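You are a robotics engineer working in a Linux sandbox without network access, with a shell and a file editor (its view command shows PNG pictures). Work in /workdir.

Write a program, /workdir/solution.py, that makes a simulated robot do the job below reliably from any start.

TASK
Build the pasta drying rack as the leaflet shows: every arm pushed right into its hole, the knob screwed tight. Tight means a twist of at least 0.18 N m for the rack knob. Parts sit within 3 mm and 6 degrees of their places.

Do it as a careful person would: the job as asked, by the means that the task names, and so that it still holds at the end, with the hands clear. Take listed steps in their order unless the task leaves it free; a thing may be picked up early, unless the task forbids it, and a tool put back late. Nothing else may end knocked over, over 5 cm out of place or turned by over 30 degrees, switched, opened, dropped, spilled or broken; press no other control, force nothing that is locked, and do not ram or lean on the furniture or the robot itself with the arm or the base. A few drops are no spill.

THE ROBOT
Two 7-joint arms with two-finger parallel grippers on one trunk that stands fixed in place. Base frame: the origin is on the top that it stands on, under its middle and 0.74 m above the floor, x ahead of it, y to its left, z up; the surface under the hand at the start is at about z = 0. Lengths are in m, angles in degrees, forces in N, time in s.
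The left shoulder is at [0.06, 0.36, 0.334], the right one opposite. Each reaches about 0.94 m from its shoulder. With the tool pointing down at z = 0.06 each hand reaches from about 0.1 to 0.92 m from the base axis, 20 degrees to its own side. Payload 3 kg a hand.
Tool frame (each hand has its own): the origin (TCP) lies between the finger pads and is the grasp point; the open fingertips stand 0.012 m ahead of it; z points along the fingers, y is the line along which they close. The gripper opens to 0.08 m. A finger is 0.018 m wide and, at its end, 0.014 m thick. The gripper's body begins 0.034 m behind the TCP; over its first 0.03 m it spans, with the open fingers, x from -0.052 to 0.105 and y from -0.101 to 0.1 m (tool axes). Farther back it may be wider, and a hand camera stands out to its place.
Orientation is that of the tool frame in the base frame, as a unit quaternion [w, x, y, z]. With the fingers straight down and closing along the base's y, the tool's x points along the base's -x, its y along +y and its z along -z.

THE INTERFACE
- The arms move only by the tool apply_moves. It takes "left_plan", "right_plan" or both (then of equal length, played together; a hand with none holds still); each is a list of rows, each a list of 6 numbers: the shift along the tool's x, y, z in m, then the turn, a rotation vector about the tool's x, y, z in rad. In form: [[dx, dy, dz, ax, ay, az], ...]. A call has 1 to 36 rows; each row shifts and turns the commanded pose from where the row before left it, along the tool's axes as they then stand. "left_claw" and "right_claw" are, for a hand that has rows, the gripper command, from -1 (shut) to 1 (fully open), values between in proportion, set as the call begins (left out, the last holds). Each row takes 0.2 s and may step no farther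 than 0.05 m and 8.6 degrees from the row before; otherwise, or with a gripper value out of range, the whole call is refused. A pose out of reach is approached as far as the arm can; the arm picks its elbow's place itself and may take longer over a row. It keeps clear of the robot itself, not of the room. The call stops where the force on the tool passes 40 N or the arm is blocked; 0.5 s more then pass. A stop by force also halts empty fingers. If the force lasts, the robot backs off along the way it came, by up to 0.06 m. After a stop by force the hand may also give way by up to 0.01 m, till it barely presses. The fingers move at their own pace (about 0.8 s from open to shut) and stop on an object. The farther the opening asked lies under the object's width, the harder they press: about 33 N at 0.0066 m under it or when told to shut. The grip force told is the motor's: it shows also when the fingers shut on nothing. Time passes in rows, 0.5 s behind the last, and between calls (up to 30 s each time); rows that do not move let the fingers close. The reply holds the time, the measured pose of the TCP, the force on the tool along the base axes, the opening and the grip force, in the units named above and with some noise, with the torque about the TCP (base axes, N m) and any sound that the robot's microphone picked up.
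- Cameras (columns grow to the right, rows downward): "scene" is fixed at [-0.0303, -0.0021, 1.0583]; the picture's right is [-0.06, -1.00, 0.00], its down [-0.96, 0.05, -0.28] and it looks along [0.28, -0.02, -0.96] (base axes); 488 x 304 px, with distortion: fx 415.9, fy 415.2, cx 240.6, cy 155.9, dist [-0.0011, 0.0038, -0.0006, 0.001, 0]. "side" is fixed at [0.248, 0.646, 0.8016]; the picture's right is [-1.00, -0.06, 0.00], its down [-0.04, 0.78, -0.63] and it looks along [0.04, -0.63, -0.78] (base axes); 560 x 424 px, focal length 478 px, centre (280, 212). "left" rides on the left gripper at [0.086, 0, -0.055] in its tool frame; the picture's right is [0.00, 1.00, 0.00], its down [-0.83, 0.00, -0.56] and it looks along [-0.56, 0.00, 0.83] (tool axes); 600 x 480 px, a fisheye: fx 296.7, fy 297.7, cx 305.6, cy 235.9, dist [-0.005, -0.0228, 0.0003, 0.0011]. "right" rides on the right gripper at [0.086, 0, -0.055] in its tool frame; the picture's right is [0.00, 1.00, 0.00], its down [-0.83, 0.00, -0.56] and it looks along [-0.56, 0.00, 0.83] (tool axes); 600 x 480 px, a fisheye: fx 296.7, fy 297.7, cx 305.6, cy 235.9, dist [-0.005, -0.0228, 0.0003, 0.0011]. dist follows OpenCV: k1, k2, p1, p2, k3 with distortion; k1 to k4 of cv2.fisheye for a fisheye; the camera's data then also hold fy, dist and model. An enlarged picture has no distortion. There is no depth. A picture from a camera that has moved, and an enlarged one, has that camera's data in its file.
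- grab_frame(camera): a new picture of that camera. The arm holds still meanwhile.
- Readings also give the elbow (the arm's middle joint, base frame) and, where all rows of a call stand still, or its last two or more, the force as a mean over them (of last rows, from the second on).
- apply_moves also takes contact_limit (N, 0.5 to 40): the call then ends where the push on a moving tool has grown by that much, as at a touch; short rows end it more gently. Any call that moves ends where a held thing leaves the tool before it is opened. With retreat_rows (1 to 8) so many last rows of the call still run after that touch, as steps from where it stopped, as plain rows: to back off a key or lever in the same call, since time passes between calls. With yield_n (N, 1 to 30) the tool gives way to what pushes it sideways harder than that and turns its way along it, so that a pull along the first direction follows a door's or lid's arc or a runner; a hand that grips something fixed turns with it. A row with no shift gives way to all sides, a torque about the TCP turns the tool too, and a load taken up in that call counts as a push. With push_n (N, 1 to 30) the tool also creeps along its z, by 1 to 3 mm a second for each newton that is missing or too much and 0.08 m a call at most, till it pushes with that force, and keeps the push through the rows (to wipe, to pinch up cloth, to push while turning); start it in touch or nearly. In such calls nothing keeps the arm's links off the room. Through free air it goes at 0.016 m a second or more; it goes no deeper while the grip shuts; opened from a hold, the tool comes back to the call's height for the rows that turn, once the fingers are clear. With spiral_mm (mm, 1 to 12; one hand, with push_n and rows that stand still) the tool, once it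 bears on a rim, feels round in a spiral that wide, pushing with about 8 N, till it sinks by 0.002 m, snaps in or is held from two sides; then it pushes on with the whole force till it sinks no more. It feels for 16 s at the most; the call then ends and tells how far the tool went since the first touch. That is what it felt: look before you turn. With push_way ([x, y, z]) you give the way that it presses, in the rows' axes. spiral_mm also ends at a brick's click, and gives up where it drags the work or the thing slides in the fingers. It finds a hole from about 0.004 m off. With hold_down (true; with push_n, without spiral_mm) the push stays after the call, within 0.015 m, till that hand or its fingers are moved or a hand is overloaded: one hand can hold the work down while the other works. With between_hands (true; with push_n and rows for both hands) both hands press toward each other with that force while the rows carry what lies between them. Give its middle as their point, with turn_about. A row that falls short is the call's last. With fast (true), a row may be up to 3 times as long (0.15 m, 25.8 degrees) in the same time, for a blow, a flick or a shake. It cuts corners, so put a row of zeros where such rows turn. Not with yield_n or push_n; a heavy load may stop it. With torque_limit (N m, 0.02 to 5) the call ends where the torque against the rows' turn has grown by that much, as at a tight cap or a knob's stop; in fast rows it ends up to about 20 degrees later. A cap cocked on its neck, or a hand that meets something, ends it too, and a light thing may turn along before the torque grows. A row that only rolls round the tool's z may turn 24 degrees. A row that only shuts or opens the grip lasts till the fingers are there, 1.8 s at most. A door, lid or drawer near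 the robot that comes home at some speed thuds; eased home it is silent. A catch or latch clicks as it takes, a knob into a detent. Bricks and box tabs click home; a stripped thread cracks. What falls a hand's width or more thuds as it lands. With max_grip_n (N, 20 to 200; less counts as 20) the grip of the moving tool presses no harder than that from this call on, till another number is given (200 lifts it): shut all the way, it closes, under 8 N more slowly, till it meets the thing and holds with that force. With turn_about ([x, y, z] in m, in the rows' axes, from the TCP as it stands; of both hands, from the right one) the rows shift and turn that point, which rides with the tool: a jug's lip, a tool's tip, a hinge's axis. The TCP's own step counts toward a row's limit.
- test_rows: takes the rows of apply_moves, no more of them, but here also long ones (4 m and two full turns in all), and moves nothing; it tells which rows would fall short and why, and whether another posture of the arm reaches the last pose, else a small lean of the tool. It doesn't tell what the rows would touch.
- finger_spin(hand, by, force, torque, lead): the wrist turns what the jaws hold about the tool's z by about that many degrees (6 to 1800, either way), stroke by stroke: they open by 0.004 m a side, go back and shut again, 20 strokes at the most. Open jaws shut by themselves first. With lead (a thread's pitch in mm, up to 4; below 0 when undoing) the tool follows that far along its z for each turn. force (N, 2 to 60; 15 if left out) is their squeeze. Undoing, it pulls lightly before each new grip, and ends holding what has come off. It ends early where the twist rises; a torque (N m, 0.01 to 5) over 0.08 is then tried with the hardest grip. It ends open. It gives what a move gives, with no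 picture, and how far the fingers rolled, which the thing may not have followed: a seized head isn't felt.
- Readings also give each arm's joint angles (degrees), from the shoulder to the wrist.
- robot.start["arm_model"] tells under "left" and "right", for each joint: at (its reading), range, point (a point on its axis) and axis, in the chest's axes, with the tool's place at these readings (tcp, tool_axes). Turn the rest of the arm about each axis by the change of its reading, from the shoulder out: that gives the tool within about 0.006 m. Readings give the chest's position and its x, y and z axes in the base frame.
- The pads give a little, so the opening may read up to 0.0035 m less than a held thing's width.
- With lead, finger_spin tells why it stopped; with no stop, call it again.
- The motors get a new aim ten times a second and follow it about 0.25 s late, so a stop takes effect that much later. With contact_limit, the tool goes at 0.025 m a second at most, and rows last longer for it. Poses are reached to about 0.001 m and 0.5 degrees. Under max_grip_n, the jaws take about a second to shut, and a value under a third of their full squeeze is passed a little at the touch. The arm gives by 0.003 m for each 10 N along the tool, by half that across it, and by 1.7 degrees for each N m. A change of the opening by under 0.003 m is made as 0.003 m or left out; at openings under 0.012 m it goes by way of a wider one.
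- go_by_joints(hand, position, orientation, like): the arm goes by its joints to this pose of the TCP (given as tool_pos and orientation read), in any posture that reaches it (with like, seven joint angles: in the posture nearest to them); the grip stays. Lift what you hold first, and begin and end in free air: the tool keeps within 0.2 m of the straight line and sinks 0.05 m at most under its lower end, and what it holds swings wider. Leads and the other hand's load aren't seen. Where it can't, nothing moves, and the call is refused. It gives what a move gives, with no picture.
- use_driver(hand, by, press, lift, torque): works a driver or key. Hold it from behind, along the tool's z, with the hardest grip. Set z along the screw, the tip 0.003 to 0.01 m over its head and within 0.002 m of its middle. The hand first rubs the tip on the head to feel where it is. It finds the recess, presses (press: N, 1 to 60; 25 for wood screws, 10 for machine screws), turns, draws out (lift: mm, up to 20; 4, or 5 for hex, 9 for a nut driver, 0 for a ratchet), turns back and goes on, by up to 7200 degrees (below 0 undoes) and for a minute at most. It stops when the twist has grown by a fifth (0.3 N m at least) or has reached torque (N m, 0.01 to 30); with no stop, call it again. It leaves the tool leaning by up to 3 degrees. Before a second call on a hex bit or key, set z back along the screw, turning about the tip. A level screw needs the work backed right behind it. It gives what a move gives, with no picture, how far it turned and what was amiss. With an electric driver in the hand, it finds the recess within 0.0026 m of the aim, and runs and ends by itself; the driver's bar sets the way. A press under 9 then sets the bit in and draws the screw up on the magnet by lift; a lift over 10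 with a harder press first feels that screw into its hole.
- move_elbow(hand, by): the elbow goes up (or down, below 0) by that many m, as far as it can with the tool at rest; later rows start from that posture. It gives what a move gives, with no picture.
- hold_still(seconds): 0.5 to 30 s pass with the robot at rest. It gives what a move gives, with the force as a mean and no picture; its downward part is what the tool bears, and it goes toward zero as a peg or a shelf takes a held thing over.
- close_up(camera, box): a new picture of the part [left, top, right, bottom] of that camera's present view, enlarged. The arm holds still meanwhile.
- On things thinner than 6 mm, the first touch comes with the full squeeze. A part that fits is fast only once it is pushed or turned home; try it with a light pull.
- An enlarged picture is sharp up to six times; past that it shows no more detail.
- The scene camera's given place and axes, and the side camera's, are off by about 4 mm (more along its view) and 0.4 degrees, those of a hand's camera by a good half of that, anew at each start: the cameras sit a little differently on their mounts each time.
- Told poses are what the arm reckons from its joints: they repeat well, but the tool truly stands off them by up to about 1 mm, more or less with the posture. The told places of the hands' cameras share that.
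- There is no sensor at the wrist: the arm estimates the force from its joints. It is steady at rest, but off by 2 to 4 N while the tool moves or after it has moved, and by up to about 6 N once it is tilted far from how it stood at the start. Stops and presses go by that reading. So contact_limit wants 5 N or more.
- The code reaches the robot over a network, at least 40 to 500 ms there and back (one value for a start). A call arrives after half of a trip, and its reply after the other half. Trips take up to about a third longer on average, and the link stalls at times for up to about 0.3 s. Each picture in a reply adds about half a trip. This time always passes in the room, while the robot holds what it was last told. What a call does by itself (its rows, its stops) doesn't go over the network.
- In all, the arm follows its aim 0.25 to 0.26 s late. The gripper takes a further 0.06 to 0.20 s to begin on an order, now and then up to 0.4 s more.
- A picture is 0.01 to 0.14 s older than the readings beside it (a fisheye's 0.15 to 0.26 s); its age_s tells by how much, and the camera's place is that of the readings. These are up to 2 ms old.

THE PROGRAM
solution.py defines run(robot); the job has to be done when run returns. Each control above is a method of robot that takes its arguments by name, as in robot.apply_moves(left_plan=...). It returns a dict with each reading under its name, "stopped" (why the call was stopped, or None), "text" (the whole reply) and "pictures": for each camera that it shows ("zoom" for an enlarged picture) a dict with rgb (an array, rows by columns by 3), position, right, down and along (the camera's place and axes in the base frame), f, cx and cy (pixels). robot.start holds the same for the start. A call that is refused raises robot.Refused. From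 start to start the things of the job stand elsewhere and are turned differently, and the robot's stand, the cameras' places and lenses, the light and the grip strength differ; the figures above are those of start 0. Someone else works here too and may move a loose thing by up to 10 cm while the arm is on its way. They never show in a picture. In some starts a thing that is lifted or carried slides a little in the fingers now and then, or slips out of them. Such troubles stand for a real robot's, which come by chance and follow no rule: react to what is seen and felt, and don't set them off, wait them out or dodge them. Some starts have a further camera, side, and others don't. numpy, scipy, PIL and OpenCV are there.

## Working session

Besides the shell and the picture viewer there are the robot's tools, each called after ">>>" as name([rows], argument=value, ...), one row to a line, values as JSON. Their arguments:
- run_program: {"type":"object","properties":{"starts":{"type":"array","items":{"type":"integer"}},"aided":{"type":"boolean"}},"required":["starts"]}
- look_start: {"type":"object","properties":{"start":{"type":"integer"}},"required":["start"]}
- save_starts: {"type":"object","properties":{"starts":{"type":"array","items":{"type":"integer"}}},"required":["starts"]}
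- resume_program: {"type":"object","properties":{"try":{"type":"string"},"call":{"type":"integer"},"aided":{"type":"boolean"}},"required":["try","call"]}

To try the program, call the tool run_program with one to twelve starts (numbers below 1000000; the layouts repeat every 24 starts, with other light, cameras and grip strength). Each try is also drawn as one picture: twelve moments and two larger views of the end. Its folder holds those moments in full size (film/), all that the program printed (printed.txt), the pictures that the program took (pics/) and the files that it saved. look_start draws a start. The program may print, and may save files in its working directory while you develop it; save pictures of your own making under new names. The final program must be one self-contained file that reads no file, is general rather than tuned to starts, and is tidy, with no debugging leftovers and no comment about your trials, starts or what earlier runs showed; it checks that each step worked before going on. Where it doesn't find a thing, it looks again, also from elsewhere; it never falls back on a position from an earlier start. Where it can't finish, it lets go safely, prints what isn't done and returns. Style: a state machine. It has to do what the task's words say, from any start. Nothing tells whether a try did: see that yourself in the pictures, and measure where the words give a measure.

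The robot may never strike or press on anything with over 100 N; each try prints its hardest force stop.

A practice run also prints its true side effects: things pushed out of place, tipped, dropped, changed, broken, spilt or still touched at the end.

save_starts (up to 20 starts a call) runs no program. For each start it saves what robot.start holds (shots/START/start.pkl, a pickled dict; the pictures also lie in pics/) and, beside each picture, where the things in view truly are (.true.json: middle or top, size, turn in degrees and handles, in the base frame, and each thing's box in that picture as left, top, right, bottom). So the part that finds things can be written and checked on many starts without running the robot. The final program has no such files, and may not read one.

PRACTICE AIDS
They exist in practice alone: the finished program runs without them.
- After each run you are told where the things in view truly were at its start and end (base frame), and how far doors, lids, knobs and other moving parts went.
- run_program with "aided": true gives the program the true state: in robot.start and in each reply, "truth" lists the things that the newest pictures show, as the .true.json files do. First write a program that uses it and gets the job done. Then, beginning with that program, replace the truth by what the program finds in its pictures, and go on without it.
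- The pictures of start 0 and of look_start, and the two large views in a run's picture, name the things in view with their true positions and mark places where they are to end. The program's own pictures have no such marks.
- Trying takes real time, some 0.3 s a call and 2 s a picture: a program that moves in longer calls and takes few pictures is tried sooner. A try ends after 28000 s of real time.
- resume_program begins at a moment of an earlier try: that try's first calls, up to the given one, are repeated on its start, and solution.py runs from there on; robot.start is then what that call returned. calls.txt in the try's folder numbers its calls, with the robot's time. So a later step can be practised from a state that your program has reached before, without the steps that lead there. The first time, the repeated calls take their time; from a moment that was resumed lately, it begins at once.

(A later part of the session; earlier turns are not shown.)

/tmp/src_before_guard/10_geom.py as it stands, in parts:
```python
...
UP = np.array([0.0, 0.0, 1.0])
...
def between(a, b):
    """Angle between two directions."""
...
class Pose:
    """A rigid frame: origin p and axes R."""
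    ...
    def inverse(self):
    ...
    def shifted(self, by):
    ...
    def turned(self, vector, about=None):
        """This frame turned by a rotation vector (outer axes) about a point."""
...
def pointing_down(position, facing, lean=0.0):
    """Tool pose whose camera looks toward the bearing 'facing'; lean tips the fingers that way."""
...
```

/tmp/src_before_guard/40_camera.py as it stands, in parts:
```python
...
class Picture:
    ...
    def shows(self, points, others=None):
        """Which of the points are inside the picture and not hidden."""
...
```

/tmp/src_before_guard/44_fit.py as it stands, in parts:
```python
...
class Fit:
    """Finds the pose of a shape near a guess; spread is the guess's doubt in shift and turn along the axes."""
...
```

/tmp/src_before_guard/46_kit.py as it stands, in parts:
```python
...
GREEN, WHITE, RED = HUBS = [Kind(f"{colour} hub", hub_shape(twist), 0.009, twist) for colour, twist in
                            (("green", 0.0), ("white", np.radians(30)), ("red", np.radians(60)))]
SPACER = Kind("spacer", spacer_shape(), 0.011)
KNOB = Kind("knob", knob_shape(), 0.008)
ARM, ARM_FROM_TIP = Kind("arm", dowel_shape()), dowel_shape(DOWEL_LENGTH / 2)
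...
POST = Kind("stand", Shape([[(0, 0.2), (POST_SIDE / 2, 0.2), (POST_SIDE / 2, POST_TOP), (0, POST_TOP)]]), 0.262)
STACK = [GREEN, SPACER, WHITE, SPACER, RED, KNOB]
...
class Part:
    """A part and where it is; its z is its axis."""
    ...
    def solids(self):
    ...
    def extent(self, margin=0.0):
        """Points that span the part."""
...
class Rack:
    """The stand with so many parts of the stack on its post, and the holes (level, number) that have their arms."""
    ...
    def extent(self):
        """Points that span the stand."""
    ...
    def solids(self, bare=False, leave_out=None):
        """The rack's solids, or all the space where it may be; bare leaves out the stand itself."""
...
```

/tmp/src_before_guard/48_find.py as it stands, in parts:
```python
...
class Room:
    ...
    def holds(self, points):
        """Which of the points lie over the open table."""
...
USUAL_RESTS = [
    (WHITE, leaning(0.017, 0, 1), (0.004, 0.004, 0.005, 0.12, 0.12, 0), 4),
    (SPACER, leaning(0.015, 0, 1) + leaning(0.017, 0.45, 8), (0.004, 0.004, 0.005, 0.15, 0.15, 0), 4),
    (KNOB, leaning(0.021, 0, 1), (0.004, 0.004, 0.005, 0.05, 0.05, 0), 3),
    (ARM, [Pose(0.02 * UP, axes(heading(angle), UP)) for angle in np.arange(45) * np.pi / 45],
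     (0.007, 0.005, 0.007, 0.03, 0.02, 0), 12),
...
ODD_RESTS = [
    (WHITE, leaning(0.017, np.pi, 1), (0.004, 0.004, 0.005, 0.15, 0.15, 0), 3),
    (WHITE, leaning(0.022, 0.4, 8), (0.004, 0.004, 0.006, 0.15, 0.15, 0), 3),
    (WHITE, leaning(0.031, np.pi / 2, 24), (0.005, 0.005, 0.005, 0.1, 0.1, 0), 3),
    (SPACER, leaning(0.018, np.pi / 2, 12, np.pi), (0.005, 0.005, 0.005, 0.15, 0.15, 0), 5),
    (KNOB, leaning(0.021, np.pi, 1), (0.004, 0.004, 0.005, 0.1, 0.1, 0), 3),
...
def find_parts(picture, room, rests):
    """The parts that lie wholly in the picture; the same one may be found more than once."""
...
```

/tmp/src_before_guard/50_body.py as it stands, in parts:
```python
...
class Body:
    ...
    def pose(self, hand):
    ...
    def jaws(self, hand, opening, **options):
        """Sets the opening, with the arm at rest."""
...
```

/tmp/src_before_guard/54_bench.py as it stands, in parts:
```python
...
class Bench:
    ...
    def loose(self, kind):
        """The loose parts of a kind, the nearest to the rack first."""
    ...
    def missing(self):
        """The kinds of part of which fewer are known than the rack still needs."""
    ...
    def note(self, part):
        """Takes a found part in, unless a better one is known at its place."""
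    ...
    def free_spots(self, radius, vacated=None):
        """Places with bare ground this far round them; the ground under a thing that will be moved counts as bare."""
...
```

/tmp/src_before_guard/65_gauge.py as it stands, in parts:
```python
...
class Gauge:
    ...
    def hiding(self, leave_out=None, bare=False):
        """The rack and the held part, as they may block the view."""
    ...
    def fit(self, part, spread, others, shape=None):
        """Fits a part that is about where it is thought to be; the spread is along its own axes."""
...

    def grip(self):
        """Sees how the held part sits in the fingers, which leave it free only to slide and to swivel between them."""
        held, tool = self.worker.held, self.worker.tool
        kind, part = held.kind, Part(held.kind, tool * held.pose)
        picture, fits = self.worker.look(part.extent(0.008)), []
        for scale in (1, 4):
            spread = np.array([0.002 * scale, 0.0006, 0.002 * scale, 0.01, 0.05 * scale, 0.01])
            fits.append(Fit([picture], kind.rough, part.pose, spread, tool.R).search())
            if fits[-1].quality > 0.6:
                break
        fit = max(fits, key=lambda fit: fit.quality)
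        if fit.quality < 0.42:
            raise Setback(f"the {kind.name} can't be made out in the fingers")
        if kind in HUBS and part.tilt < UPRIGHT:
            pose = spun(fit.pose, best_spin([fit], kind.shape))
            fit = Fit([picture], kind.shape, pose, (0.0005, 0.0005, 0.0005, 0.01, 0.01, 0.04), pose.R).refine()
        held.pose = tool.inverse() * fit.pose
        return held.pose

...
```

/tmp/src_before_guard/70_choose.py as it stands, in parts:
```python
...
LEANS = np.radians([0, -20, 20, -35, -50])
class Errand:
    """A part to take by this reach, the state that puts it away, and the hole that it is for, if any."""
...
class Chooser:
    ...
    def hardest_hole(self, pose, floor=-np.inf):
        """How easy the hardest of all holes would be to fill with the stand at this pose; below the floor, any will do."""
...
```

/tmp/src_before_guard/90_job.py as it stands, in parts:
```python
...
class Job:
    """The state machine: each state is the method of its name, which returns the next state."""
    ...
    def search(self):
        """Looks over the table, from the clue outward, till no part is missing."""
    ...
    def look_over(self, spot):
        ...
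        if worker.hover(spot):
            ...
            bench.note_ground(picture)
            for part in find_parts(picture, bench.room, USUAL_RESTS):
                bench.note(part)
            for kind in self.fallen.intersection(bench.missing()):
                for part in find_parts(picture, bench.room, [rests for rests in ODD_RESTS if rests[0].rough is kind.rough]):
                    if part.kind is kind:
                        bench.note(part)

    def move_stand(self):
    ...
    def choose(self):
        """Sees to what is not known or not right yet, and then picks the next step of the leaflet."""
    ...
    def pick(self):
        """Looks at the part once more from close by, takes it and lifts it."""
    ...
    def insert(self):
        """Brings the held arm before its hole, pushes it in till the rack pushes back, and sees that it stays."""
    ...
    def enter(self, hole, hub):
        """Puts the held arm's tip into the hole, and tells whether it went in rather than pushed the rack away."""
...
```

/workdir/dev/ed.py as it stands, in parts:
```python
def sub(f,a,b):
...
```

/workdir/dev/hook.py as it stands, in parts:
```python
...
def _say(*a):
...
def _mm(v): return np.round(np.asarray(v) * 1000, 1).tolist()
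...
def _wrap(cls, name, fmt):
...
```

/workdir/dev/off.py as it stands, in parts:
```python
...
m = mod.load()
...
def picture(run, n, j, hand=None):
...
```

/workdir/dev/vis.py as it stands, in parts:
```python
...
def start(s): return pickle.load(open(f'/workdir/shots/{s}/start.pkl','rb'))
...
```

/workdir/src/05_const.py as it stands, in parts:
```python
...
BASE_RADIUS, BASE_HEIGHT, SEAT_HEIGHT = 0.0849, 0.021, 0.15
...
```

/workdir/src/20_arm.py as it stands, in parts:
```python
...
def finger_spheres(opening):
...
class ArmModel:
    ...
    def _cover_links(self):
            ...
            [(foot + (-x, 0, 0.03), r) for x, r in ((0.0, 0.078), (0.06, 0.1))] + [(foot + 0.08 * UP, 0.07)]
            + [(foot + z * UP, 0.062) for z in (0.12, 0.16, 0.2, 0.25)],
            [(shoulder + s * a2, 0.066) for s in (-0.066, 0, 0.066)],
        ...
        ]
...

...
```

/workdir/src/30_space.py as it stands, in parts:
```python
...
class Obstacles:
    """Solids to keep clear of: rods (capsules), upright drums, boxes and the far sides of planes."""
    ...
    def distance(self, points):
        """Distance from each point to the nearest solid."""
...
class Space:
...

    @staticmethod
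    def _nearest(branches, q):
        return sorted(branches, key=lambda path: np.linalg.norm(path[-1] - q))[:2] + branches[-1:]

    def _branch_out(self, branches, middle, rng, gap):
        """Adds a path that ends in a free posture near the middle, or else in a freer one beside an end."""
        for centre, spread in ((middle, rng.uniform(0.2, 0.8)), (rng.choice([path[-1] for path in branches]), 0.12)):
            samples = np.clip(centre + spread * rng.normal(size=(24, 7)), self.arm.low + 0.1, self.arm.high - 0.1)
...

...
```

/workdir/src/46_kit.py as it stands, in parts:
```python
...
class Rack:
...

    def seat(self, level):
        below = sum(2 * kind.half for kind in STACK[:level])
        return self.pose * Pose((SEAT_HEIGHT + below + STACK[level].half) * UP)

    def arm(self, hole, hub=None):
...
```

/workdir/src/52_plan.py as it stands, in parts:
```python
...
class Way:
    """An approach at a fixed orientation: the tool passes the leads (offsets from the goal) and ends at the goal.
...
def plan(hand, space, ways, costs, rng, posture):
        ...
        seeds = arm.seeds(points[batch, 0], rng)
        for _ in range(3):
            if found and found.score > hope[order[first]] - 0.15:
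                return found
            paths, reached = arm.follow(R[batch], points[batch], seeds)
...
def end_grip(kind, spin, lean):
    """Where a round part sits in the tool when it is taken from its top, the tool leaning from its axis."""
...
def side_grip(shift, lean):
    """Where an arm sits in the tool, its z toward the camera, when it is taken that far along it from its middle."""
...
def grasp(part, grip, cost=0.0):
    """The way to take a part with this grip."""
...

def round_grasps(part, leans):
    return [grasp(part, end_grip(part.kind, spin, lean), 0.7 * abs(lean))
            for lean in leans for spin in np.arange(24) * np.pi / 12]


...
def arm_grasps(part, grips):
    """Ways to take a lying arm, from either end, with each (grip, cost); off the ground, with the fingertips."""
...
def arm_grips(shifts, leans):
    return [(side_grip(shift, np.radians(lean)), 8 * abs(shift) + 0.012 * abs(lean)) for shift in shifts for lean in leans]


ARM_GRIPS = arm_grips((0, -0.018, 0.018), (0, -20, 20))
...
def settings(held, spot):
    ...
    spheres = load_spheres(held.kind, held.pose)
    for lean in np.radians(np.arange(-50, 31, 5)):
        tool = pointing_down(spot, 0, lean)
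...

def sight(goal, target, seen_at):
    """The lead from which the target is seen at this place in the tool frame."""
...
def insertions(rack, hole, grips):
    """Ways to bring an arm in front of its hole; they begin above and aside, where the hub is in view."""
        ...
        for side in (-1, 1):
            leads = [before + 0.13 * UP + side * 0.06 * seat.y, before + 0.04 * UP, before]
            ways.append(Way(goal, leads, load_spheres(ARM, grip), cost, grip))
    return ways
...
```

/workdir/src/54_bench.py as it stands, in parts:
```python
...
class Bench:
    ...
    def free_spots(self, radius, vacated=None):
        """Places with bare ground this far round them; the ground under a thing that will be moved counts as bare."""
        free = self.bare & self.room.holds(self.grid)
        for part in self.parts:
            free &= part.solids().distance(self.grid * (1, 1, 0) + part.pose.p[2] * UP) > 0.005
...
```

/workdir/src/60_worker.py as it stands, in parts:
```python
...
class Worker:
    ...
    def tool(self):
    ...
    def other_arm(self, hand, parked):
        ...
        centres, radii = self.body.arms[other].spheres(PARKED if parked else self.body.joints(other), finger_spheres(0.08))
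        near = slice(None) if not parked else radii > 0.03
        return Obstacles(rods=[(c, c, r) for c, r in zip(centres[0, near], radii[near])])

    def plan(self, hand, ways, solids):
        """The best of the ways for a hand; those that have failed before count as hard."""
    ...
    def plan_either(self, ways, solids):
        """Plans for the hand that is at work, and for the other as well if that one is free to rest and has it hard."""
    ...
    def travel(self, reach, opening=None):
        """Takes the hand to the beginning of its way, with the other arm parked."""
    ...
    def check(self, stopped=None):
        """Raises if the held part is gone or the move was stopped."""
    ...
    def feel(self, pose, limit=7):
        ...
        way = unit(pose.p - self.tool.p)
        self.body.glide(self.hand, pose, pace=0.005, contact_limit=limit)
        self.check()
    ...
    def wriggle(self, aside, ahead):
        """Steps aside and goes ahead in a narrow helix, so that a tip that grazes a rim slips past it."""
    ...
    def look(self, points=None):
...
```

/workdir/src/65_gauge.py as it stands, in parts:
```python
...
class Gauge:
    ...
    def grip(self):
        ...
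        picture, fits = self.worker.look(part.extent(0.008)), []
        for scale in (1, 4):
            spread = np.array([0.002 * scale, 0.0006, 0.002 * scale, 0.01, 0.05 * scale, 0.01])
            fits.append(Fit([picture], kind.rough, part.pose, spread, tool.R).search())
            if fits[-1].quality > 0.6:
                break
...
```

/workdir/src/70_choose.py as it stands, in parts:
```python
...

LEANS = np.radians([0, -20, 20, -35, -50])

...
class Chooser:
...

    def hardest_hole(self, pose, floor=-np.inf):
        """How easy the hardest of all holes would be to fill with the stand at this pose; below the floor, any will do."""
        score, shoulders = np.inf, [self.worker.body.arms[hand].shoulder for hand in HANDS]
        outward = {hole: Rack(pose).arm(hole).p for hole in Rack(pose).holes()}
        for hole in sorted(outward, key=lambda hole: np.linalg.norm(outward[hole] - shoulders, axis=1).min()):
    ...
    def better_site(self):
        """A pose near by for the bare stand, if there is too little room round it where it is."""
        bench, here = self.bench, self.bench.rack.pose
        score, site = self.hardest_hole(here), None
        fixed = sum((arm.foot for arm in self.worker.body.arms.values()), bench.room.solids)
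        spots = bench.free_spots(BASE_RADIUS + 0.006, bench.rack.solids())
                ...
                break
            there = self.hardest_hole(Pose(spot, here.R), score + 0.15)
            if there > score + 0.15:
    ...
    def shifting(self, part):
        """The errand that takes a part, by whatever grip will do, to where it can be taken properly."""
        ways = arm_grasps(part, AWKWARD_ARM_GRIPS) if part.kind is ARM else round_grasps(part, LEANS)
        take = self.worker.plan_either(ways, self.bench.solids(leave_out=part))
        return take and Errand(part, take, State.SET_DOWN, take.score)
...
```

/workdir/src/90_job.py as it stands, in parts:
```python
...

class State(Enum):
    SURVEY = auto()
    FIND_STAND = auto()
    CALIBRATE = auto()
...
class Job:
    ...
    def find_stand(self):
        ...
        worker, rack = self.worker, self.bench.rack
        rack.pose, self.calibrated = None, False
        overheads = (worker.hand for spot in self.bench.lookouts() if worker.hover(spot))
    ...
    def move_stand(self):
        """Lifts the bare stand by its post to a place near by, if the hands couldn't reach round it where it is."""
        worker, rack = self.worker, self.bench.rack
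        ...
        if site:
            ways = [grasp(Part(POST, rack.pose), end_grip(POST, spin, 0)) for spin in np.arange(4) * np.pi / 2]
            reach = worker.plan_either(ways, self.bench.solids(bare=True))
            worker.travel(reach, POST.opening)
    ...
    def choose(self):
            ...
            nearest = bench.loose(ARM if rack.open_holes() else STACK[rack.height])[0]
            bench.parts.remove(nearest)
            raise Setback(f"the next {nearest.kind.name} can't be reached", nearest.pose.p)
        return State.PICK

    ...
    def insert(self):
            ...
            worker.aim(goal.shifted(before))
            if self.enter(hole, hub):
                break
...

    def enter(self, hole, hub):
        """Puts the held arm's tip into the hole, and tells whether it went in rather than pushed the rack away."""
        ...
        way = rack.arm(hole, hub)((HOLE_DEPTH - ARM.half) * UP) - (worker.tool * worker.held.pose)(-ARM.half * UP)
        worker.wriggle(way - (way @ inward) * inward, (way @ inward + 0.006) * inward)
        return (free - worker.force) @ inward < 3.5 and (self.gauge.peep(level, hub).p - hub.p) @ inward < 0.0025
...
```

```bash
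cd /workdir && cat dev/hook.py dev/off.py dev/sim.py dev/build.sh dev/sb.sh /tmp/pat.py /tmp/a3.py; ls runs | tail -15
```

```text
import time as _time, json as _json, os as _os
_log = open('log.txt', 'w'); _mlog = open('moves.txt', 'w'); _t0 = _time.time(); _n = [0]; _job = [None]; _truth = [[]]
def _say(*a):
    print(f"{_time.time()-_t0:5.0f} {_job[0].body.reading['time']:6.1f} c{_n[0]}", *a, file=_log, flush=True)
def _mm(v): return np.round(np.asarray(v) * 1000, 1).tolist()
class _Spy:
    def __init__(self, robot): self.r = robot; self.start = robot.start; self.Refused = robot.Refused
    def __getattr__(self, name):
        f = getattr(self.r, name)
        def call(**k):
            try: out = f(**k)
            except self.Refused as e:
                _say('REFUSED', name, str(e)[:300]); raise
            _n[0] += 1
            if out.get('truth'): _truth[0] = out['truth']
            if 'left_tool_pos' in out:
                h = k.get('hand') or ('left' if 'left_plan' in k else 'right' if 'right_plan' in k else _job[0].worker.hand if _job[0].worker else 'left')
                rows = k.get(h + '_plan', [])
                print(_n[0], f"{out['time']:.1f}", name[:5], h[0], len(rows), _mm(out[h + '_tool_pos']), np.round(out[h + '_orientation'], 4).tolist(), 'F', out[h + '_force'], 'M', out[h + '_moment'], 'w', out[h + '_width'], 'q', out[h + '_joint angles'], (out.get('stopped') or '')[:300], file=_mlog, flush=True)
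            if out.get('stopped'): _say('STOP', name, out['stopped'][:110].split('; the comm')[0])
            if name == 'finger_spin': _say('SPIN', k, [l for l in out['text'].split('\n') if not l.startswith(('left_', 'right_', 'chest', 'time'))], [x for x in out if not x.startswith(('left_', 'right_', 'chest', 'time'))], out[k['hand'] + '_tool_pos'], out[k['hand'] + '_moment'])
            for line in out.get('text', '').split('\n'):
                if 'sound' in line.lower() or 'heard' in line.lower(): _say('SOUND', line[:200])
            return out
        return call
def _draw(fit, tag):
    ims = []
    for p in fit.pictures:
        im = (255 * (p.rgb / 255.0) ** 0.7).astype(np.uint8).copy()
        t = Trace(p, fit.shape, fit.pose, np.eye(3), fit.others)
        if len(t.points):
            miss, clear = p.edges.nearest(t.pixels, t.normals, 2)
            for (u, v), a, c in zip(t.pixels, miss, clear):
                cv2.circle(im, (int(u * 16), int(v * 16)), 20, (0, 255, 255) if c > 0.4 and abs(a) < 1.5 else (255, 0, 255), -1, cv2.LINE_AA, 4)
        ims.append(cv2.resize(im, (600, 600)))
    cv2.imwrite(f'f{_n[0]:04d}_{tag}.jpg', np.hstack(ims)[..., ::-1])
_refine = Fit.refine
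def _logged(self):
    import sys
    out = _refine(self); f = sys._getframe(1)
    if f.f_code.co_name == 'search': f = f.f_back
    if f.f_code.co_name in ('fit', 'fit_stand', '<listcomp>'): f = f.f_back
    who = f.f_code.co_name
    if who != 'find_parts':
        o = self.offset(); tr = ''
        if _truth[0]:
            t = min(_truth[0], key=lambda t: np.linalg.norm((np.array(t['centre']) - (self.pose.p if self.shape.top < 0.2 else self.pose.p + 0.141 * UP))))
            tr = f"true {t['name'][-9:]} {_mm(self.pose.p - t['centre'])} yaw {t['yaw']} tilt {t['tilt']}"
        _say(f'  fit {who} q{self.quality:.2f} s{self.seen:.2f} p{_mm(self.pose.p)} d{_mm(o[:3])} {np.degrees(o[3:]).round(1).tolist()} yaw{np.degrees(bearing(self.pose.x)):.1f}', tr)
        _draw(self, who)
    return out
Fit.refine = _logged
def _wrap(cls, name, fmt):
    f = getattr(cls, name)
    def g(self, *a, **k):
        try: out = f(self, *a, **k)
        except Setback as e:
            if cls is Job: _say('SETBACK', name, e)
            raise
        fmt(self, a, out); return out
    setattr(cls, name, g)
def _parts(j): return ' '.join(f"{p.kind.name[:3]}({p.pose.p[0]:.3f},{p.pose.p[1]:.3f},{p.pose.p[2]*1e3:.0f},q{p.quality:.2f})" for p in j.bench.parts)
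def _state(name):
    def fmt(j, a, out):
        extra = ''
        if name == 'choose' and out is State.PICK:
            e = j.errand; extra = f"{e.part.kind.name} {_mm(e.part.pose.p)} {e.reach.hand} {e.then.name} {e.hole} score {e.score:.2f} q{np.degrees(e.reach.posture).round().tolist()}"
        if name == 'search': extra = _parts(j)
        if name == 'survey': r = j.bench.room; extra = f'{r.front:.3f} {r.right:.3f} {r.left:.3f} {r.leaflet((0,0,-.153)).round(3)}'
        if name == 'calibrate': extra = str({h: (_mm(j.body.correction[h].p), np.degrees(rotvec(j.body.correction[h].R)).round(2).tolist()) for h in HANDS}) + f' yaw {np.degrees(bearing(j.bench.rack.pose.x)):.1f}'
        _say(name.upper(), '->', out.name, extra)
        j.state = out; _dump(j, f'k{_n[0]:04d}_{out.name}.pkl')
    return fmt
for _s in State:
    if _s is not State.END: _wrap(Job, _s.name.lower(), _state(_s.name.lower()))
_wrap(Worker, 'feel', lambda w, a, out: _say('  feel left', round(out * 1000, 1), 'F', w.body.force(w.hand).tolist(), 'off', _mm((a[0].inverse() * w.tool).p)))
_wrap(Worker, 'grope', lambda w, a, out: _say('  grope', out, _mm(w.tool.p), w.body.force(w.hand).tolist()))
_wrap(Job, 'enter', lambda j, a, out: _say('  enter', out, 'F', j.worker.force.tolist()))
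_wrap(Gauge, 'arm', lambda g, a, out: _say('  arm', a[0], out, 'PROUD' if a[0] in g.rack.proud else ''))
_wrap(Worker, 'press', lambda w, a, out: _say('  pressed', w.force.tolist(), round((w.tool.p - a[0].p) @ a[1] * 1000, 1)))
_wrap(Worker, 'take', lambda w, a, out: _say('  shut', w.body.opening(w.hand)))
_wrap(Worker, 'travel', lambda w, a, out: _say('  at', w.hand, f'{a[0].score:.2f}', _mm(w.tool.p), 'dq', np.degrees(np.abs(w.body.joints(w.hand) - a[0].posture).max()).round()))
import pickle as _pickle, gzip as _gzip
def _dump(j, path):
    names = {id(v): k for k, v in globals().items() if isinstance(v, (Kind, Shape)) or (isinstance(v, type) and v.__module__ == Job.__module__)}
    class P(_pickle.Pickler):
        def persistent_id(self, o):
            if isinstance(o, State): return ('state', o.name)
            if isinstance(o, _Spy): return ('robot', '')
            if isinstance(o, BaseException) or o is j.body.reading: return ('none', '')
            if isinstance(o, np.ndarray) and o.dtype == np.uint8 and o.ndim == 3: return ('none', '')
            if id(o) in names: return ('global', names[id(o)])
    with _gzip.open(path, 'wb', 1) as f: P(f).dump(j)
def _load(path, robot):
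    class U(_pickle.Unpickler):
        def persistent_load(self, t): return State[t[1]] if t[0] == 'state' else robot if t[0] == 'robot' else None if t[0] == 'none' else globals()[t[1]]
    j = U(_gzip.open(path, 'rb')).load(); j.body.reading = robot.start
    return j
def run(robot):
    if globals().get('_CKPT'):
        j = _job[0] = _load(_CKPT, _Spy(robot)); _n[0] = int(_os.path.basename(_CKPT)[1:5]); j.body.reading = j.body.robot.hold_still(seconds=0.5)
    else:
        j = _job[0] = Job(_Spy(robot))
    _pre = globals().get('_prepare')
    if _pre: _pre(j)
    j.run()
    if j.bench: cv2.imwrite('bare.png', j.bench.bare.astype(np.uint8) * 255)
"""offline helpers: load a checkpoint without a robot"""
import mod, pickle, gzip, glob, numpy as np, types, truth
m = mod.load()
class Fake:
    class Refused(Exception): pass
def load(path, s):
    class U(pickle.Unpickler):
        def persistent_load(self, t): return m.State[t[1]] if t[0] == 'state' else Fake() if t[0] == 'robot' else None if t[0] == 'none' else getattr(m, t[1])
        def find_class(self, module, name):
            return getattr(m, name) if hasattr(m, name) and not module.startswith(('numpy', 'collections', 'builtins')) else super().find_class(module, name)
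    j = U(gzip.open(path, 'rb')).load()
    j.body.reading = dict(pickle.load(open(f'/workdir/shots/{s % 24}/start.pkl', 'rb')))
    st = j.body.reading; chest = m.Pose(st['chest position'], np.array(st['chest axes']).T)
    j.body.arms = {h: m.ArmModel(st['arm_model'][h], chest) for h in m.HANDS}
    for h in m.HANDS: j.body.reading[h + '_joint angles'] = np.degrees(m.PARKED)
    return j
def bench_of(s):
    for d in sorted(d for d in glob.glob('/workdir/runs/*_start*') if d.split('start')[1].isdigit() and int(d.split('start')[1]) % 24 == s % 24)[::-1]:
        f = glob.glob(d + '/k*_MOVE_STAND.pkl')
        if f:
            j = load(sorted(f)[0], s); ps = []
            for f in sorted(glob.glob(d + '/pics/00[4-7]_left.png') + glob.glob(d + '/pics/00[4-7]_right.png'))[:2]:
                a = json.load(open(f[:-3] + 'json')); a['rgb'] = cv2.imread(f)[..., ::-1].copy(); ps.append(m.Picture(a))
            j.bench.room = m.Room(ps); return j
def compare(j, s):
    T = truth.load(s % 24); out = []
    for p in j.bench.parts:
        t = min(T, key=lambda t: np.linalg.norm(np.array(t['centre']) - p.pose.p))
        d = (p.pose.p - t['centre']) * 1000
        ok = all(w in t['name'] for w in p.kind.name.split())
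        tilt = np.degrees(p.tilt) if p.kind is not m.ARM else 0
        if not ok or np.abs(d).max() > 4 or (p.kind is not m.ARM and abs(tilt - t['tilt']) > 7): out.append(f"{p.kind.name} {p.pose.p.round(3)} vs {t['name']} d{d.round(1)} tilt {tilt:.0f}/{t['tilt']} q{p.quality:.2f}")
    return out
import json, cv2
def picture(run, n, j, hand=None):
    d = json.load(open(f'/workdir/runs/{run}/pics/{n:03d}_zoom.json')); d['rgb'] = cv2.imread(f'/workdir/runs/{run}/pics/{n:03d}_zoom.png')[..., ::-1].copy()
    return m.Picture(d, j.body.correction[hand] if hand else None)
"""plans a whole build without a robot"""
from off import *
import sys, time
def simulate(s, seed=0, verbose=False):
    j = bench_of(s); w, c, b, body = j.worker, j.chooser, j.bench, j.body; rack = b.rack
    w.rng = np.random.default_rng(seed); T = truth.load(s); notes = []; low = []; t0 = time.time(); stagings = 0
    def go(reach, what):
        if not reach: notes.append('NOREACH ' + what); return False
        low.append((round(float(reach.score), 2), what))
        body.reading[m.other_hand(reach.hand) + '_joint angles'] = np.degrees(m.PARKED)
        riding = m.finger_spheres(0.04)
        if w.held: riding = np.vstack([riding, w.held.spheres()])
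        space = m.Space(body.arms[reach.hand], b.solids() + m.HEADROOM, w.other_arm(reach.hand, False), riding)
        here = body.joints(reach.hand)
        if not any(space.route(here, reach.posture, w.rng, g) for g in (0.02, 0.01, 0.004)): notes.append('NOPATH ' + what)
        w.hand = reach.hand; body.reading[reach.hand + '_joint angles'] = np.degrees(reach.posture)
        return True
    site = c.better_site()
    if site: notes.append(f'stand {rack.pose.p[:2].round(3)}->{site.p[:2].round(3)}'); rack.pose = site
    fails = 0
    while rack.needs() and fails < 3 and stagings < 12:
        e = c.next_errand()
        if not e: fails += 1; notes.append(f'NONE h{rack.height} f{len(rack.filled)}'); continue
        name = f'{e.part.kind.name[:3]}{e.part.pose.p[:2].round(2)}{e.reach.hand[0]}'.replace(' ', ',')
        go(e.reach, 'take ' + name)
        t = min(T, key=lambda t: np.linalg.norm(np.array(t['centre']) - e.part.pose.p))
        b.parts.remove(e.part); w.held = m.Part(e.part.kind, e.reach.way.grip)
        if verbose: print(name, e.then.name, e.hole, round(float(e.reach.score), 2))
        if e.then is m.State.SET_DOWN:
            r = c.setting_down(w.hand, w.held); stagings += 1
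            if not go(r, 'set ' + name): break
            p = r.way.goal * w.held.pose; k = w.held.kind
            notes.append(f'stage {name}>{p.p[:2].round(2)}' + (f'tilt{np.degrees(m.Part(k, p).tilt):.0f}' if k is not m.ARM and m.Part(k, p).tilt > 0.1 else ''))
            p = m.Pose(m.flat(p.p) + (k.radius if k is m.ARM else k.half) * m.UP, m.axes(m.flat(p.z), m.UP) if k is m.ARM else None)
            b.parts.append(m.Part(k, p, handy=True))
        elif e.then is m.State.INSERT:
            if not go(c.insertion(w.hand, e.hole, [(w.held.pose, 0)]), f'ins{e.hole}'): break
            rack.filled.add(e.hole)
        else:
            if not go(c.threading(w.hand, w.held.pose), 'thread ' + name): break
            rack.height += 1
        w.held = None
    print(s, 'OK' if not rack.needs() else 'FAIL', f'{time.time()-t0:.0f}s', '; '.join(notes), '| low', sorted(low)[:3], flush=True)
if __name__ == '__main__':
    seed = int(sys.argv[1])
    for s in sys.argv[2:]: simulate(int(s), seed, len(sys.argv) == 3)
#!/bin/bash
# build.sh [extra files]: joins src/ (and the extra files) into solution.py
cd /workdir
python3 - "$@" <<'P'
import glob,sys
files=sorted(glob.glob('src/*.py'))+sys.argv[1:]
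parts=[open(f).read().strip('\n') for f in files]
out=parts[0]+'\n\n'+parts[1]+'\n\n\n'+'\n\n\n'.join(parts[2:])+'\n'
open('solution.py','w').write(out)
P
python3 -m py_compile solution.py
#!/bin/bash
# sb.sh <run number>: the troubles of each try
for d in /workdir/runs/$1_start*; do echo "== $(basename $d) $(tail -1 $d/log.txt | cut -c1-14)"; grep -E 'SETBACK|REFUSED|PROUD|SOUND|enter False|grope|STOP go_by' $d/log.txt | cut -c7-${2:-150}; done
PATIENCE = 4
import sys; sys.path.insert(0,'/workdir/dev')
from gaps import *
j=bench_of(3); w,b=j.worker,j.bench
part=b.loose(m.WHITE)[0]; print(part.pose.p, np.degrees(part.tilt)); solids=b.solids(leave_out=part)
for hand in m.HANDS:
  arm=j.body.arms[hand]; sp=m.Space(arm,solids,w.other_arm(hand,True))
  for lean in (-50,-35,-20,0,10,20,30):
    row=[]
    for way in m.round_grasps(part,[np.radians(lean)]):
        pts=way.points(); seeds=arm.seeds(np.repeat(pts[:1],40,0),w.rng)
        paths,ok=arm.follow(np.repeat(way.goal.R[None],40,0),np.repeat(pts[None],40,0),seeds)
        if not ok.any(): row.append('   -   '); continue
        c,r=arm.spheres(paths[ok,0],way.fine[:0]); mv=sp.moving
        outer=(solids.distance(c[:,mv])-(r+sp.margin)[mv]).min(1); oth=(sp.other.distance(c[:,mv])-r[mv]).min(1); a,bb=sp.pairs
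        own=(np.linalg.norm(c[:,a]-c[:,bb],axis=2)-r[a]-r[bb]).min(1); rob=np.minimum(oth,own)
        k=np.argmax(np.minimum(outer+0.03,rob)); row.append(f'{outer[k]*1e3:3.0f}/{rob[k]*1e3:<3.0f}')
    print(hand[0],f'{lean:3}',' '.join(row))
040_start34
040_start35
040_start36
041_start37
041_start38
041_start39
041_start40
041_start41
041_start42
041_start43
041_start44
041_start45
041_start46
041_start47
041_start51
```

```bash
cd /workdir && grep -l "slipped out" runs/0[34]*/log.txt | while read f; do echo "== $f"; grep -B4 -A1 "slipped out" $f | cut -c7-170; done | head -120; cat dev/flip2.py
```

```text
== runs/040_start31/log.txt
 777.1 c523   fit pick q0.87 s1.00 p[112.5, 53.7, 13.2] d[-0.3, -0.3, 0.9] [-0.8, -0.1, 0.0] yaw0.0 
 780.4 c525   feel left 0.1 F [-1.7, 0.1, -0.2] off [-0.1, 0.7, -0.1]
 782.1 c526   shut 0.0562
 782.1 c527 STOP apply_moves stopped in row 4 (right hand): the held thing left the tool
 783.4 c527 SETBACK pick the red hub slipped out
 783.4 c527 RECOVER -> CHOOSE 
== runs/041_start37/log.txt
 539.8 c340   fit pick q0.86 s1.00 p[248.3, 229.9, 21.2] d[-0.3, -1.5, 4.8] [-8.5, -3.9, 0.0] yaw-0.0 
 543.2 c342   feel left -1.2 F [-1.3, -0.8, 0.9] off [0.4, 0.6, 1.2]
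 544.9 c343   shut 0.0567
 544.9 c344 STOP apply_moves stopped in row 5 (right hand): the held thing left the tool
 546.4 c344 SETBACK pick the white hub slipped out
 546.4 c344 RECOVER -> CHOOSE 
== runs/041_start38/log.txt
 198.2 c103   fit pick q0.79 s1.00 p[124.1, -77.3, 13.3] d[2.5, 0.4, 1.1] [-0.1, -1.0, 0.0] yaw0.0 
 202.1 c105   feel left 1.0 F [-0.6, 1.2, 3.0] off [-0.4, 0.4, -1.0]
 203.9 c106   shut 0.0568
 203.9 c107 STOP apply_moves stopped in row 7 (left hand): the held thing left the tool
 205.9 c107 SETBACK pick the green hub slipped out
 205.9 c107 RECOVER -> CHOOSE 
== runs/041_start44/log.txt
 474.3 c290   fit pick q0.74 s1.00 p[246.5, 56.5, 20.7] d[0.4, 1.1, -1.9] [5.5, -2.3, 0.0] yaw-0.0 
 477.9 c292   feel left -0.5 F [1.1, 2.3, 1.1] off [-0.5, -0.5, 0.5]
 479.7 c293   shut 0.0554
 479.7 c294 STOP apply_moves stopped in row 6 (right hand): the held thing left the tool
 481.4 c294 SETBACK pick the white hub slipped out
 481.4 c294 RECOVER -> CHOOSE 
from off import *
import re,ast
ims=[]
for d in sorted(glob.glob('/workdir/runs/040_start*')):
    run=d.split('/')[-1]; L=open(d+'/log.txt').read().split('\n'); j=load(sorted(glob.glob(d+'/k*_CHOOSE.pkl'))[-1],0); out=[]
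    J={int(f.split('/')[-1].split('_')[0]):json.load(open(f)) for f in glob.glob(d+'/pics/*_zoom.json')}
    for i,l in enumerate(L):
        g=re.search(r'CHOOSE -> PICK (white hub|red hub) \[[^\]]*\] (\w+)',l)
        if not g: continue
        f=next((x for x in L[i:i+8] if 'fit pick' in x),None)
        if not f or float(re.search(r' q([\d.]+)',f).group(1))<0.46: continue
        p=np.array(ast.literal_eval(re.search(r' p(\[[^\]]*\])',f).group(1)))/1000
        ns=[n for n,a in J.items() if 0.12<np.linalg.norm(p-a['position'])<0.19 and m.between(p-a['position'],a['along'])<0.12]
        if not ns: continue
        n=min(ns)
        kind={'white hub':m.WHITE,'red hub':m.RED}[g.group(1)]; pic=picture(run,n,j,g.group(2)); ims.append(cv2.resize(pic.rgb,(300,300)))
        fit=m.Fit([pic],kind.rough,m.Pose(p),(0.003,0.003,0.004,0.1,0.1,0)).search(); r=[]
        for k in (kind, m.RED if kind is m.WHITE else m.WHITE):
            pose=m.spun(fit.pose,m.best_spin([fit],k.shape)); f2=m.Fit([pic],k.shape,pose,(0.0005,0.0005,0.0005,0.01,0.01,0.04),pose.R).refine()
            r.append(f'{f2.quality:.2f}/{f2.rate():.2f}')
        out.append(f'{kind.name[:3]}#{n} '+'|'.join(r))
    print(run,'; '.join(out),flush=True)
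ims=ims[:12]; cv2.imwrite('/workdir/dev/v.png',np.vstack([np.hstack(ims[k:k+4]) for k in (0,4,8)])[...,::-1])
```

```bash
cd /workdir && ./py - <<'P'
from ed import *
# 1: siting
sub('90_job.py','rack.pose, self.calibrated = None, False','rack.pose, self.calibrated, self.sited = None, False, False')
sub('90_job.py','''            bench.parts.remove(nearest)
''','''            bench.parts.remove(nearest)
            self.sited = False
''')
sub('90_job.py','"""Lifts the bare stand by its post','"""Lifts the stand by its post')
sub('90_job.py','''            ways = [grasp(Part(POST, rack.pose), end_grip(POST, spin, 0)) for spin in np.arange(4) * np.pi / 2]
''','''            higher = max(0, rack.stack_top(rack.height) + 0.0135 - POST.grip_height) * UP
            ways = [grasp(Part(POST, rack.pose), end_grip(POST, spin, 0).shifted(higher)) for spin in np.arange(4) * np.pi / 2]
''')
sub('46_kit.py','''    def seat(self, level):
        below = sum(2 * kind.half for kind in STACK[:level])
        return self.pose * Pose((SEAT_HEIGHT + below + STACK[level].half) * UP)
''','''    @staticmethod
    def stack_top(count):
        return SEAT_HEIGHT + sum(2 * kind.half for kind in STACK[:count])

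    def seat(self, level):
        return self.pose * Pose((self.stack_top(level) + STACK[level].half) * UP)
''')
sub('70_choose.py','''    def hardest_hole(self, pose, floor=-np.inf):
        """How easy the hardest of all holes would be''','''    def hardest_hole(self, pose, holes, floor=-np.inf):
        """How easy the hardest of the holes would be''')
sub('70_choose.py','for hole in Rack(pose).holes()}','for hole in holes}')
sub('70_choose.py','''        """A pose near by for the bare stand, if there is too little room round it where it is."""
        bench, here = self.bench, self.bench.rack.pose
        score, site = self.hardest_hole(here), None
''','''        """A pose near by for the stand, if there is too little room round it where it is."""
        bench, here, holes = self.bench, self.bench.rack.pose, self.bench.rack.holes()
        score, site = self.hardest_hole(here, set(holes) - bench.rack.filled), None
''')
sub('70_choose.py','self.hardest_hole(Pose(spot, here.R), score + 0.15)','self.hardest_hole(Pose(spot, here.R), holes, score + 0.15)')
# 2: specks
sub('54_bench.py','''        free = self.bare & self.room.holds(self.grid)
''','''        _, marks, sizes, _ = cv2.connectedComponentsWithStats((~self.bare).astype(np.uint8))
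        specks = sizes[marks, cv2.CC_STAT_AREA] < 60
        free = (self.bare | specks) & self.room.holds(self.grid)
''')
# 3: awkward grips
sub('70_choose.py','LEANS = np.radians([0, -20, 20, -35, -50])','LEANS = np.radians([0, -20, 20, -35, -50, -60])')
sub('70_choose.py','else round_grasps(part, LEANS)\n','else round_grasps(part, LEANS, (0, 0.008))\n')
sub('52_plan.py','''def round_grasps(part, leans):
    return [grasp(part, end_grip(part.kind, spin, lean), 0.7 * abs(lean))
            for lean in leans for spin in np.arange(24) * np.pi / 12]
''','''def round_grasps(part, leans, shortfalls=(0,)):
    """Ways to take a round part from its top; a leaning tool may stop short and take it with the fingertips."""
    return [grasp(part, end_grip(part.kind, spin, lean).shifted(short * UP), 0.7 * abs(lean) + 40 * short)
            for lean in leans for short in shortfalls if not short or lean < -0.5 for spin in np.arange(24) * np.pi / 12]
''')
sub('52_plan.py','np.arange(-50, 31, 5)','np.arange(-60, 31, 5)')
sub('20_arm.py','(foot + z * UP, 0.062)','(foot + z * UP, 0.065)')
# 4
sub('60_worker.py','''        near = slice(None) if not parked else radii > 0.03
        return Obstacles(rods=[(c, c, r) for c, r in zip(centres[0, near], radii[near])])
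''','''        return Obstacles(rods=[(c, c, r) for c, r in zip(centres[0], radii)])
''')
# 5
sub('60_worker.py','pace=0.005, contact_limit=limit','pace=0.003, contact_limit=limit')
# 6
sub('52_plan.py','''            leads = [before + 0.13 * UP + side * 0.06 * seat.y, before + 0.04 * UP, before]
''','''            leads = [sight(goal, rack.seat(hole[0]).p, (-0.108, side * 0.06, 0.134)), before + 0.04 * UP, before]
''')
sub('52_plan.py','''    return [(side_grip(shift, np.radians(lean)), 8 * abs(shift) + 0.012 * abs(lean)) for shift in shifts for lean in leans]
''','''    """Grips with their costs; the camera can't see the tip of an arm that leans below 0, so that costs more."""
    return [(side_grip(shift, np.radians(lean)), 8 * abs(shift) + max(0.012 * lean, -0.02 * lean))
            for shift in shifts for lean in leans]
''')
sub('65_gauge.py','''        for scale in (1, 4):
            spread = np.array([0.002 * scale, 0.0006, 0.002 * scale, 0.01, 0.05 * scale, 0.01])
            fits.append(Fit([picture], kind.rough, part.pose, spread, tool.R).search())
''','''        swivel_shows = kind is not ARM or picture.shows(part.pose([-ARM.half * UP]))[0]
        for slide, swivel in ((0.002, 0.05 * swivel_shows), (0.008, 0.2)):
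            fits.append(Fit([picture], kind.rough, part.pose, (slide, 0.0006, slide, 0.01, swivel, 0.01), tool.R).search())
''')
sub('90_job.py','''        for _ in range(3):
            goal = seat * gauge.grip().inverse()
''','''        for aside in TRIAL_OFFSETS @ seat.R.T:
            goal = seat.shifted(aside) * gauge.grip().inverse()
''')
sub('90_job.py','if self.enter(hole, hub):','if self.enter(hole, hub, aside):')
sub('90_job.py','def enter(self, hole, hub):','def enter(self, hole, hub, aside):')
sub('90_job.py','''        worker.wriggle(way - (way @ inward) * inward,''','''        worker.wriggle(way - (way @ inward) * inward + aside,''')
sub('90_job.py','''

class State(Enum):''','''
# Where a hole is tried for, upward and sideways from where it is seen.
TRIAL_OFFSETS = 0.0025 * np.array([(0, 0, 0), (0, 0, 0), (1, 0, 0), (-1, 0, 0), (0, 1, 0), (0, -1, 0)])


class State(Enum):''')
P
dev/build.sh && cat src/40_camera.py | sed -n 1,70p; ./py - <<'P'
from off import *
rack=m.Rack(m.Pose((0.4,0,0)),1)
for way,(g,c) in zip(m.insertions(rack,(0,0),m.ARM_GRIPS)[::2],m.ARM_GRIPS):
    print(round(c,2), np.round(way.leads[0],3), np.round(way.goal.z,2), np.round(way.goal.p-rack.seat(0).p,3))
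P
```

```text
# ---------------------------------------------------------------- pictures


def smooth(image, sigma):
    return cv2.GaussianBlur(image, (0, 0), sigma)


def sample(image, pixels):
    """The image's values at these (column, row) places; zero outside it."""
    at = np.asarray(pixels, np.float32)
    return cv2.remap(image, at, None, cv2.INTER_LINEAR, borderMode=cv2.BORDER_CONSTANT)


def doubled(normal):
    """A direction as its doubled angle, in which opposite directions are the same."""
    x, y = normal[..., 0], normal[..., 1]
    return np.stack([x * x - y * y, 2 * x * y], -1)


class Edges:
    """The edges of an image, judged by contrast relative to the brightness so that shade matters little."""

    def __init__(self, rgb, sigma=1.2):
        image = smooth(rgb.astype(np.float32), sigma)
        level = smooth(image, 4 * sigma) + 12
        self.dx = cv2.Sobel(image, -1, 1, 0, scale=sigma / 8) / level
        self.dy = cv2.Sobel(image, -1, 0, 1, scale=sigma / 8) / level
        self.faint = max(0.012, 3 * float(np.median(np.linalg.norm(self.dx[::4, ::4], axis=2))))
        self.blurred = {}

    @cached_property
    def lines(self):
        """Thin edges, as doubled directions of a length that saturates with the contrast."""
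        dx, dy = self.dx, self.dy
        tensor = np.dstack([(dx * dx - dy * dy).sum(2), 2 * (dx * dy).sum(2)])
        power = np.linalg.norm(tensor, axis=2)
        angle = np.arctan2(tensor[..., 1], tensor[..., 0]) / 2
        grid = np.dstack(np.meshgrid(np.arange(power.shape[1]), np.arange(power.shape[0])))
        normal = np.dstack([np.cos(angle), np.sin(angle)])
        crest = (power >= sample(power, grid + normal)) & (power > sample(power, grid - normal))
        beside = np.minimum(sample(power, grid + 3 * normal), sample(power, grid - 3 * normal))
        sharp = np.maximum(power - beside, 0) * crest
        return (tensor / (power[..., None] + 1e-12) * (sharp / (sharp + self.faint ** 2))[..., None]).astype(np.float32)

    def field(self, blur):
        """The thin edges spread by a blur, each with a crest of about one."""
        if blur not in self.blurred:
            self.blurred[blur] = smooth(self.lines, blur) * np.float32(2.5 * blur)
        return self.blurred[blur]

    def support(self, pixels, normals, blur):
        """For each row of outline points, how well edges of their direction lie under each."""
        return np.clip((sample(self.field(blur), pixels) * doubled(normals)).sum(-1), -0.5, 1)

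    def nearest(self, pixels, normals, reach):
        """Offset along each normal to the likeliest edge within reach, and that edge's clearness."""
        steps = np.arange(-reach - 1, reach + 1.25, 0.5)
        at = pixels[:, None] + steps[:, None] * normals[:, None]
        dx, dy = sample(self.dx, at), sample(self.dy, at)
        nx, ny = normals[:, 0, None, None], normals[:, 1, None, None]
        across, along = ((dx * nx + dy * ny) ** 2).sum(2), ((dy * nx - dx * ny) ** 2).sum(2)
        power = np.maximum(across - 3 * along, 0)
        before, peak, after = across[:, :-4], across[:, 2:-2], across[:, 4:]
        crest = (peak >= across[:, 1:-3]) & (peak > across[:, 3:-1])
        clear = crest * (power / (power + self.faint ** 2))[:, 2:-2]
        rows, best = np.arange(len(at)), np.argmax(clear / (1 + (steps[2:-2] / reach) ** 2), axis=1)
        shift = (after - before) / (2 * np.maximum(2 * peak - before - after, 1e-12))
        return steps[2:-2][best] + np.clip(shift[rows, best], -0.5, 0.5), clear[rows, best]


0.0 [ 0.022 -0.06   0.13 ] [ 0.  0. -1.] [0.086 0.    0.004]
0.4 [-0.029 -0.06   0.159] [ 0.34  0.   -0.94] [0.085 0.    0.004]
0.24 [ 0.06  -0.06   0.085] [-0.34  0.   -0.94] [0.087 0.    0.004]
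0.14 [ 0.04 -0.06  0.13] [ 0.  0. -1.] [0.068 0.    0.004]
0.54 [-0.011 -0.06   0.159] [ 0.34  0.   -0.94] [0.067 0.    0.004]
0.38 [ 0.078 -0.06   0.085] [-0.34  0.   -0.94] [0.069 0.    0.004]
0.14 [ 0.004 -0.06   0.13 ] [ 0.  0. -1.] [0.104 0.    0.004]
0.54 [-0.047 -0.06   0.159] [ 0.34  0.   -0.94] [0.103 0.    0.004]
0.38 [ 0.042 -0.06   0.085] [-0.34  0.   -0.94] [0.105 0.    0.004]
```

```bash
cd /workdir && ./py - <<'P'
from ed import *
sub('90_job.py','''            for part in find_parts(picture, bench.room, USUAL_RESTS):
                bench.note(part)
            for kind in self.fallen.intersection(bench.missing()):
                for part in find_parts(picture, bench.room, [rests for rests in ODD_RESTS if rests[0].rough is kind.rough]):
                    if part.kind is kind:
                        bench.note(part)
''','''            known = list(bench.parts)
            for part in find_parts(picture, bench.room, USUAL_RESTS):
                bench.note(part)
            for kind in self.fallen.intersection(bench.missing()):
                for part in find_parts(picture, bench.room, [rests for rests in ODD_RESTS if rests[0].rough is kind.rough]):
                    if part.kind is kind:
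                        bench.note(part)
            for part in bench.parts:
                if part not in known and part.kind in self.fallen - {ARM, SPACER}:
                    part.pose = self.gauge.right_way_round(part)
''')
sub('65_gauge.py','''    def grip(self):
''','''    def right_way_round(self, part):
        """The pose of a part that has fallen, with a close look at which of its ends is which."""
        picture, spread = self.worker.look(part.extent(0.012)), (0.003, 0.003, 0.003, 0.1, 0.1, 0)
        fits = [Fit([picture], part.kind.rough, pose, spread, pose.R, self.hiding()).search()
                for pose in (part.pose, part.pose.turned(np.pi * part.pose.x))]
        return max(fits, key=lambda fit: fit.quality).pose

    def grip(self):
''')
P
cat > dev/drop.py <<'P'
PATIENCE = 30
def _prepare(j):
    import hashlib
    seed = int(hashlib.md5(j.body.robot.start['pictures']['scene']['rgb'].tobytes()).hexdigest()[:6], 16); rng = np.random.default_rng(seed)
    todo = [(k, rng.choice([40, 90])) for k in _DROPS]; choose = Job.choose
    def chosen(self):
        out = choose(self); w, b = self.worker, self.bench
        if out is not State.PICK: return out
        if not todo:
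            return out if self.errand.then is State.SET_DOWN else State.FINISH if _STOP else out
        kind, lean = todo.pop(0); parts = b.loose(kind); part = parts[rng.integers(len(parts))]
        ways = arm_grasps(part, ARM_GRIPS) if kind is ARM else round_grasps(part, np.radians([-50]))
        take = w.plan_either(ways, b.solids(leave_out=part))
        if not take: _say('DROP no take', kind.name); return State.CHOOSE
        self.errand = Errand(part, take, State.SET_DOWN, 0); self.pick()
        if not w.held: todo.insert(0, (kind, lean)); return State.CHOOSE
        spots = b.free_spots(0.05); spots = spots[np.argsort(np.linalg.norm(spots - (0.3, 0, 0), axis=1) - 2 * np.minimum(b.solids().distance(spots + 0.2 * UP), 0.18))][:40:8]
        if kind is ARM: lean = 0
        ways = [Way(pointing_down(s + (0.125 if lean > 60 else 0.075) * UP, f, np.radians(lean)), [], finger_spheres(0.08)) for s in spots for f in np.arange(12) * np.pi / 6]
        put = w.plan(w.hand, ways, b.solids())
        if not put: _say('DROP no put', kind.name); return State.SET_DOWN
        w.travel(put); _say('DROP', kind.name, lean, _mm(w.tool.p)); self.body.jaws(w.hand, 0.08); w.check()
        return State.CHOOSE
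    Job.choose = chosen
_wrap(Gauge, 'right_way_round', lambda g, a, out: _say('  round', a[0].kind.name, _mm(out.p), 'tilt', round(np.degrees(between(out.z, UP))), np.round(out.z, 2).tolist(), [t for t in _truth[0] if np.linalg.norm(np.array(t['centre']) - out.p) < 0.02]))
P
cat > /tmp/d1.py <<'P'
_DROPS = [WHITE, RED, GREEN, KNOB, SPACER, ARM]; _STOP = True
P
dev/build.sh dev/hook.py dev/drop.py /tmp/d1.py
```

```text
(no output)
```

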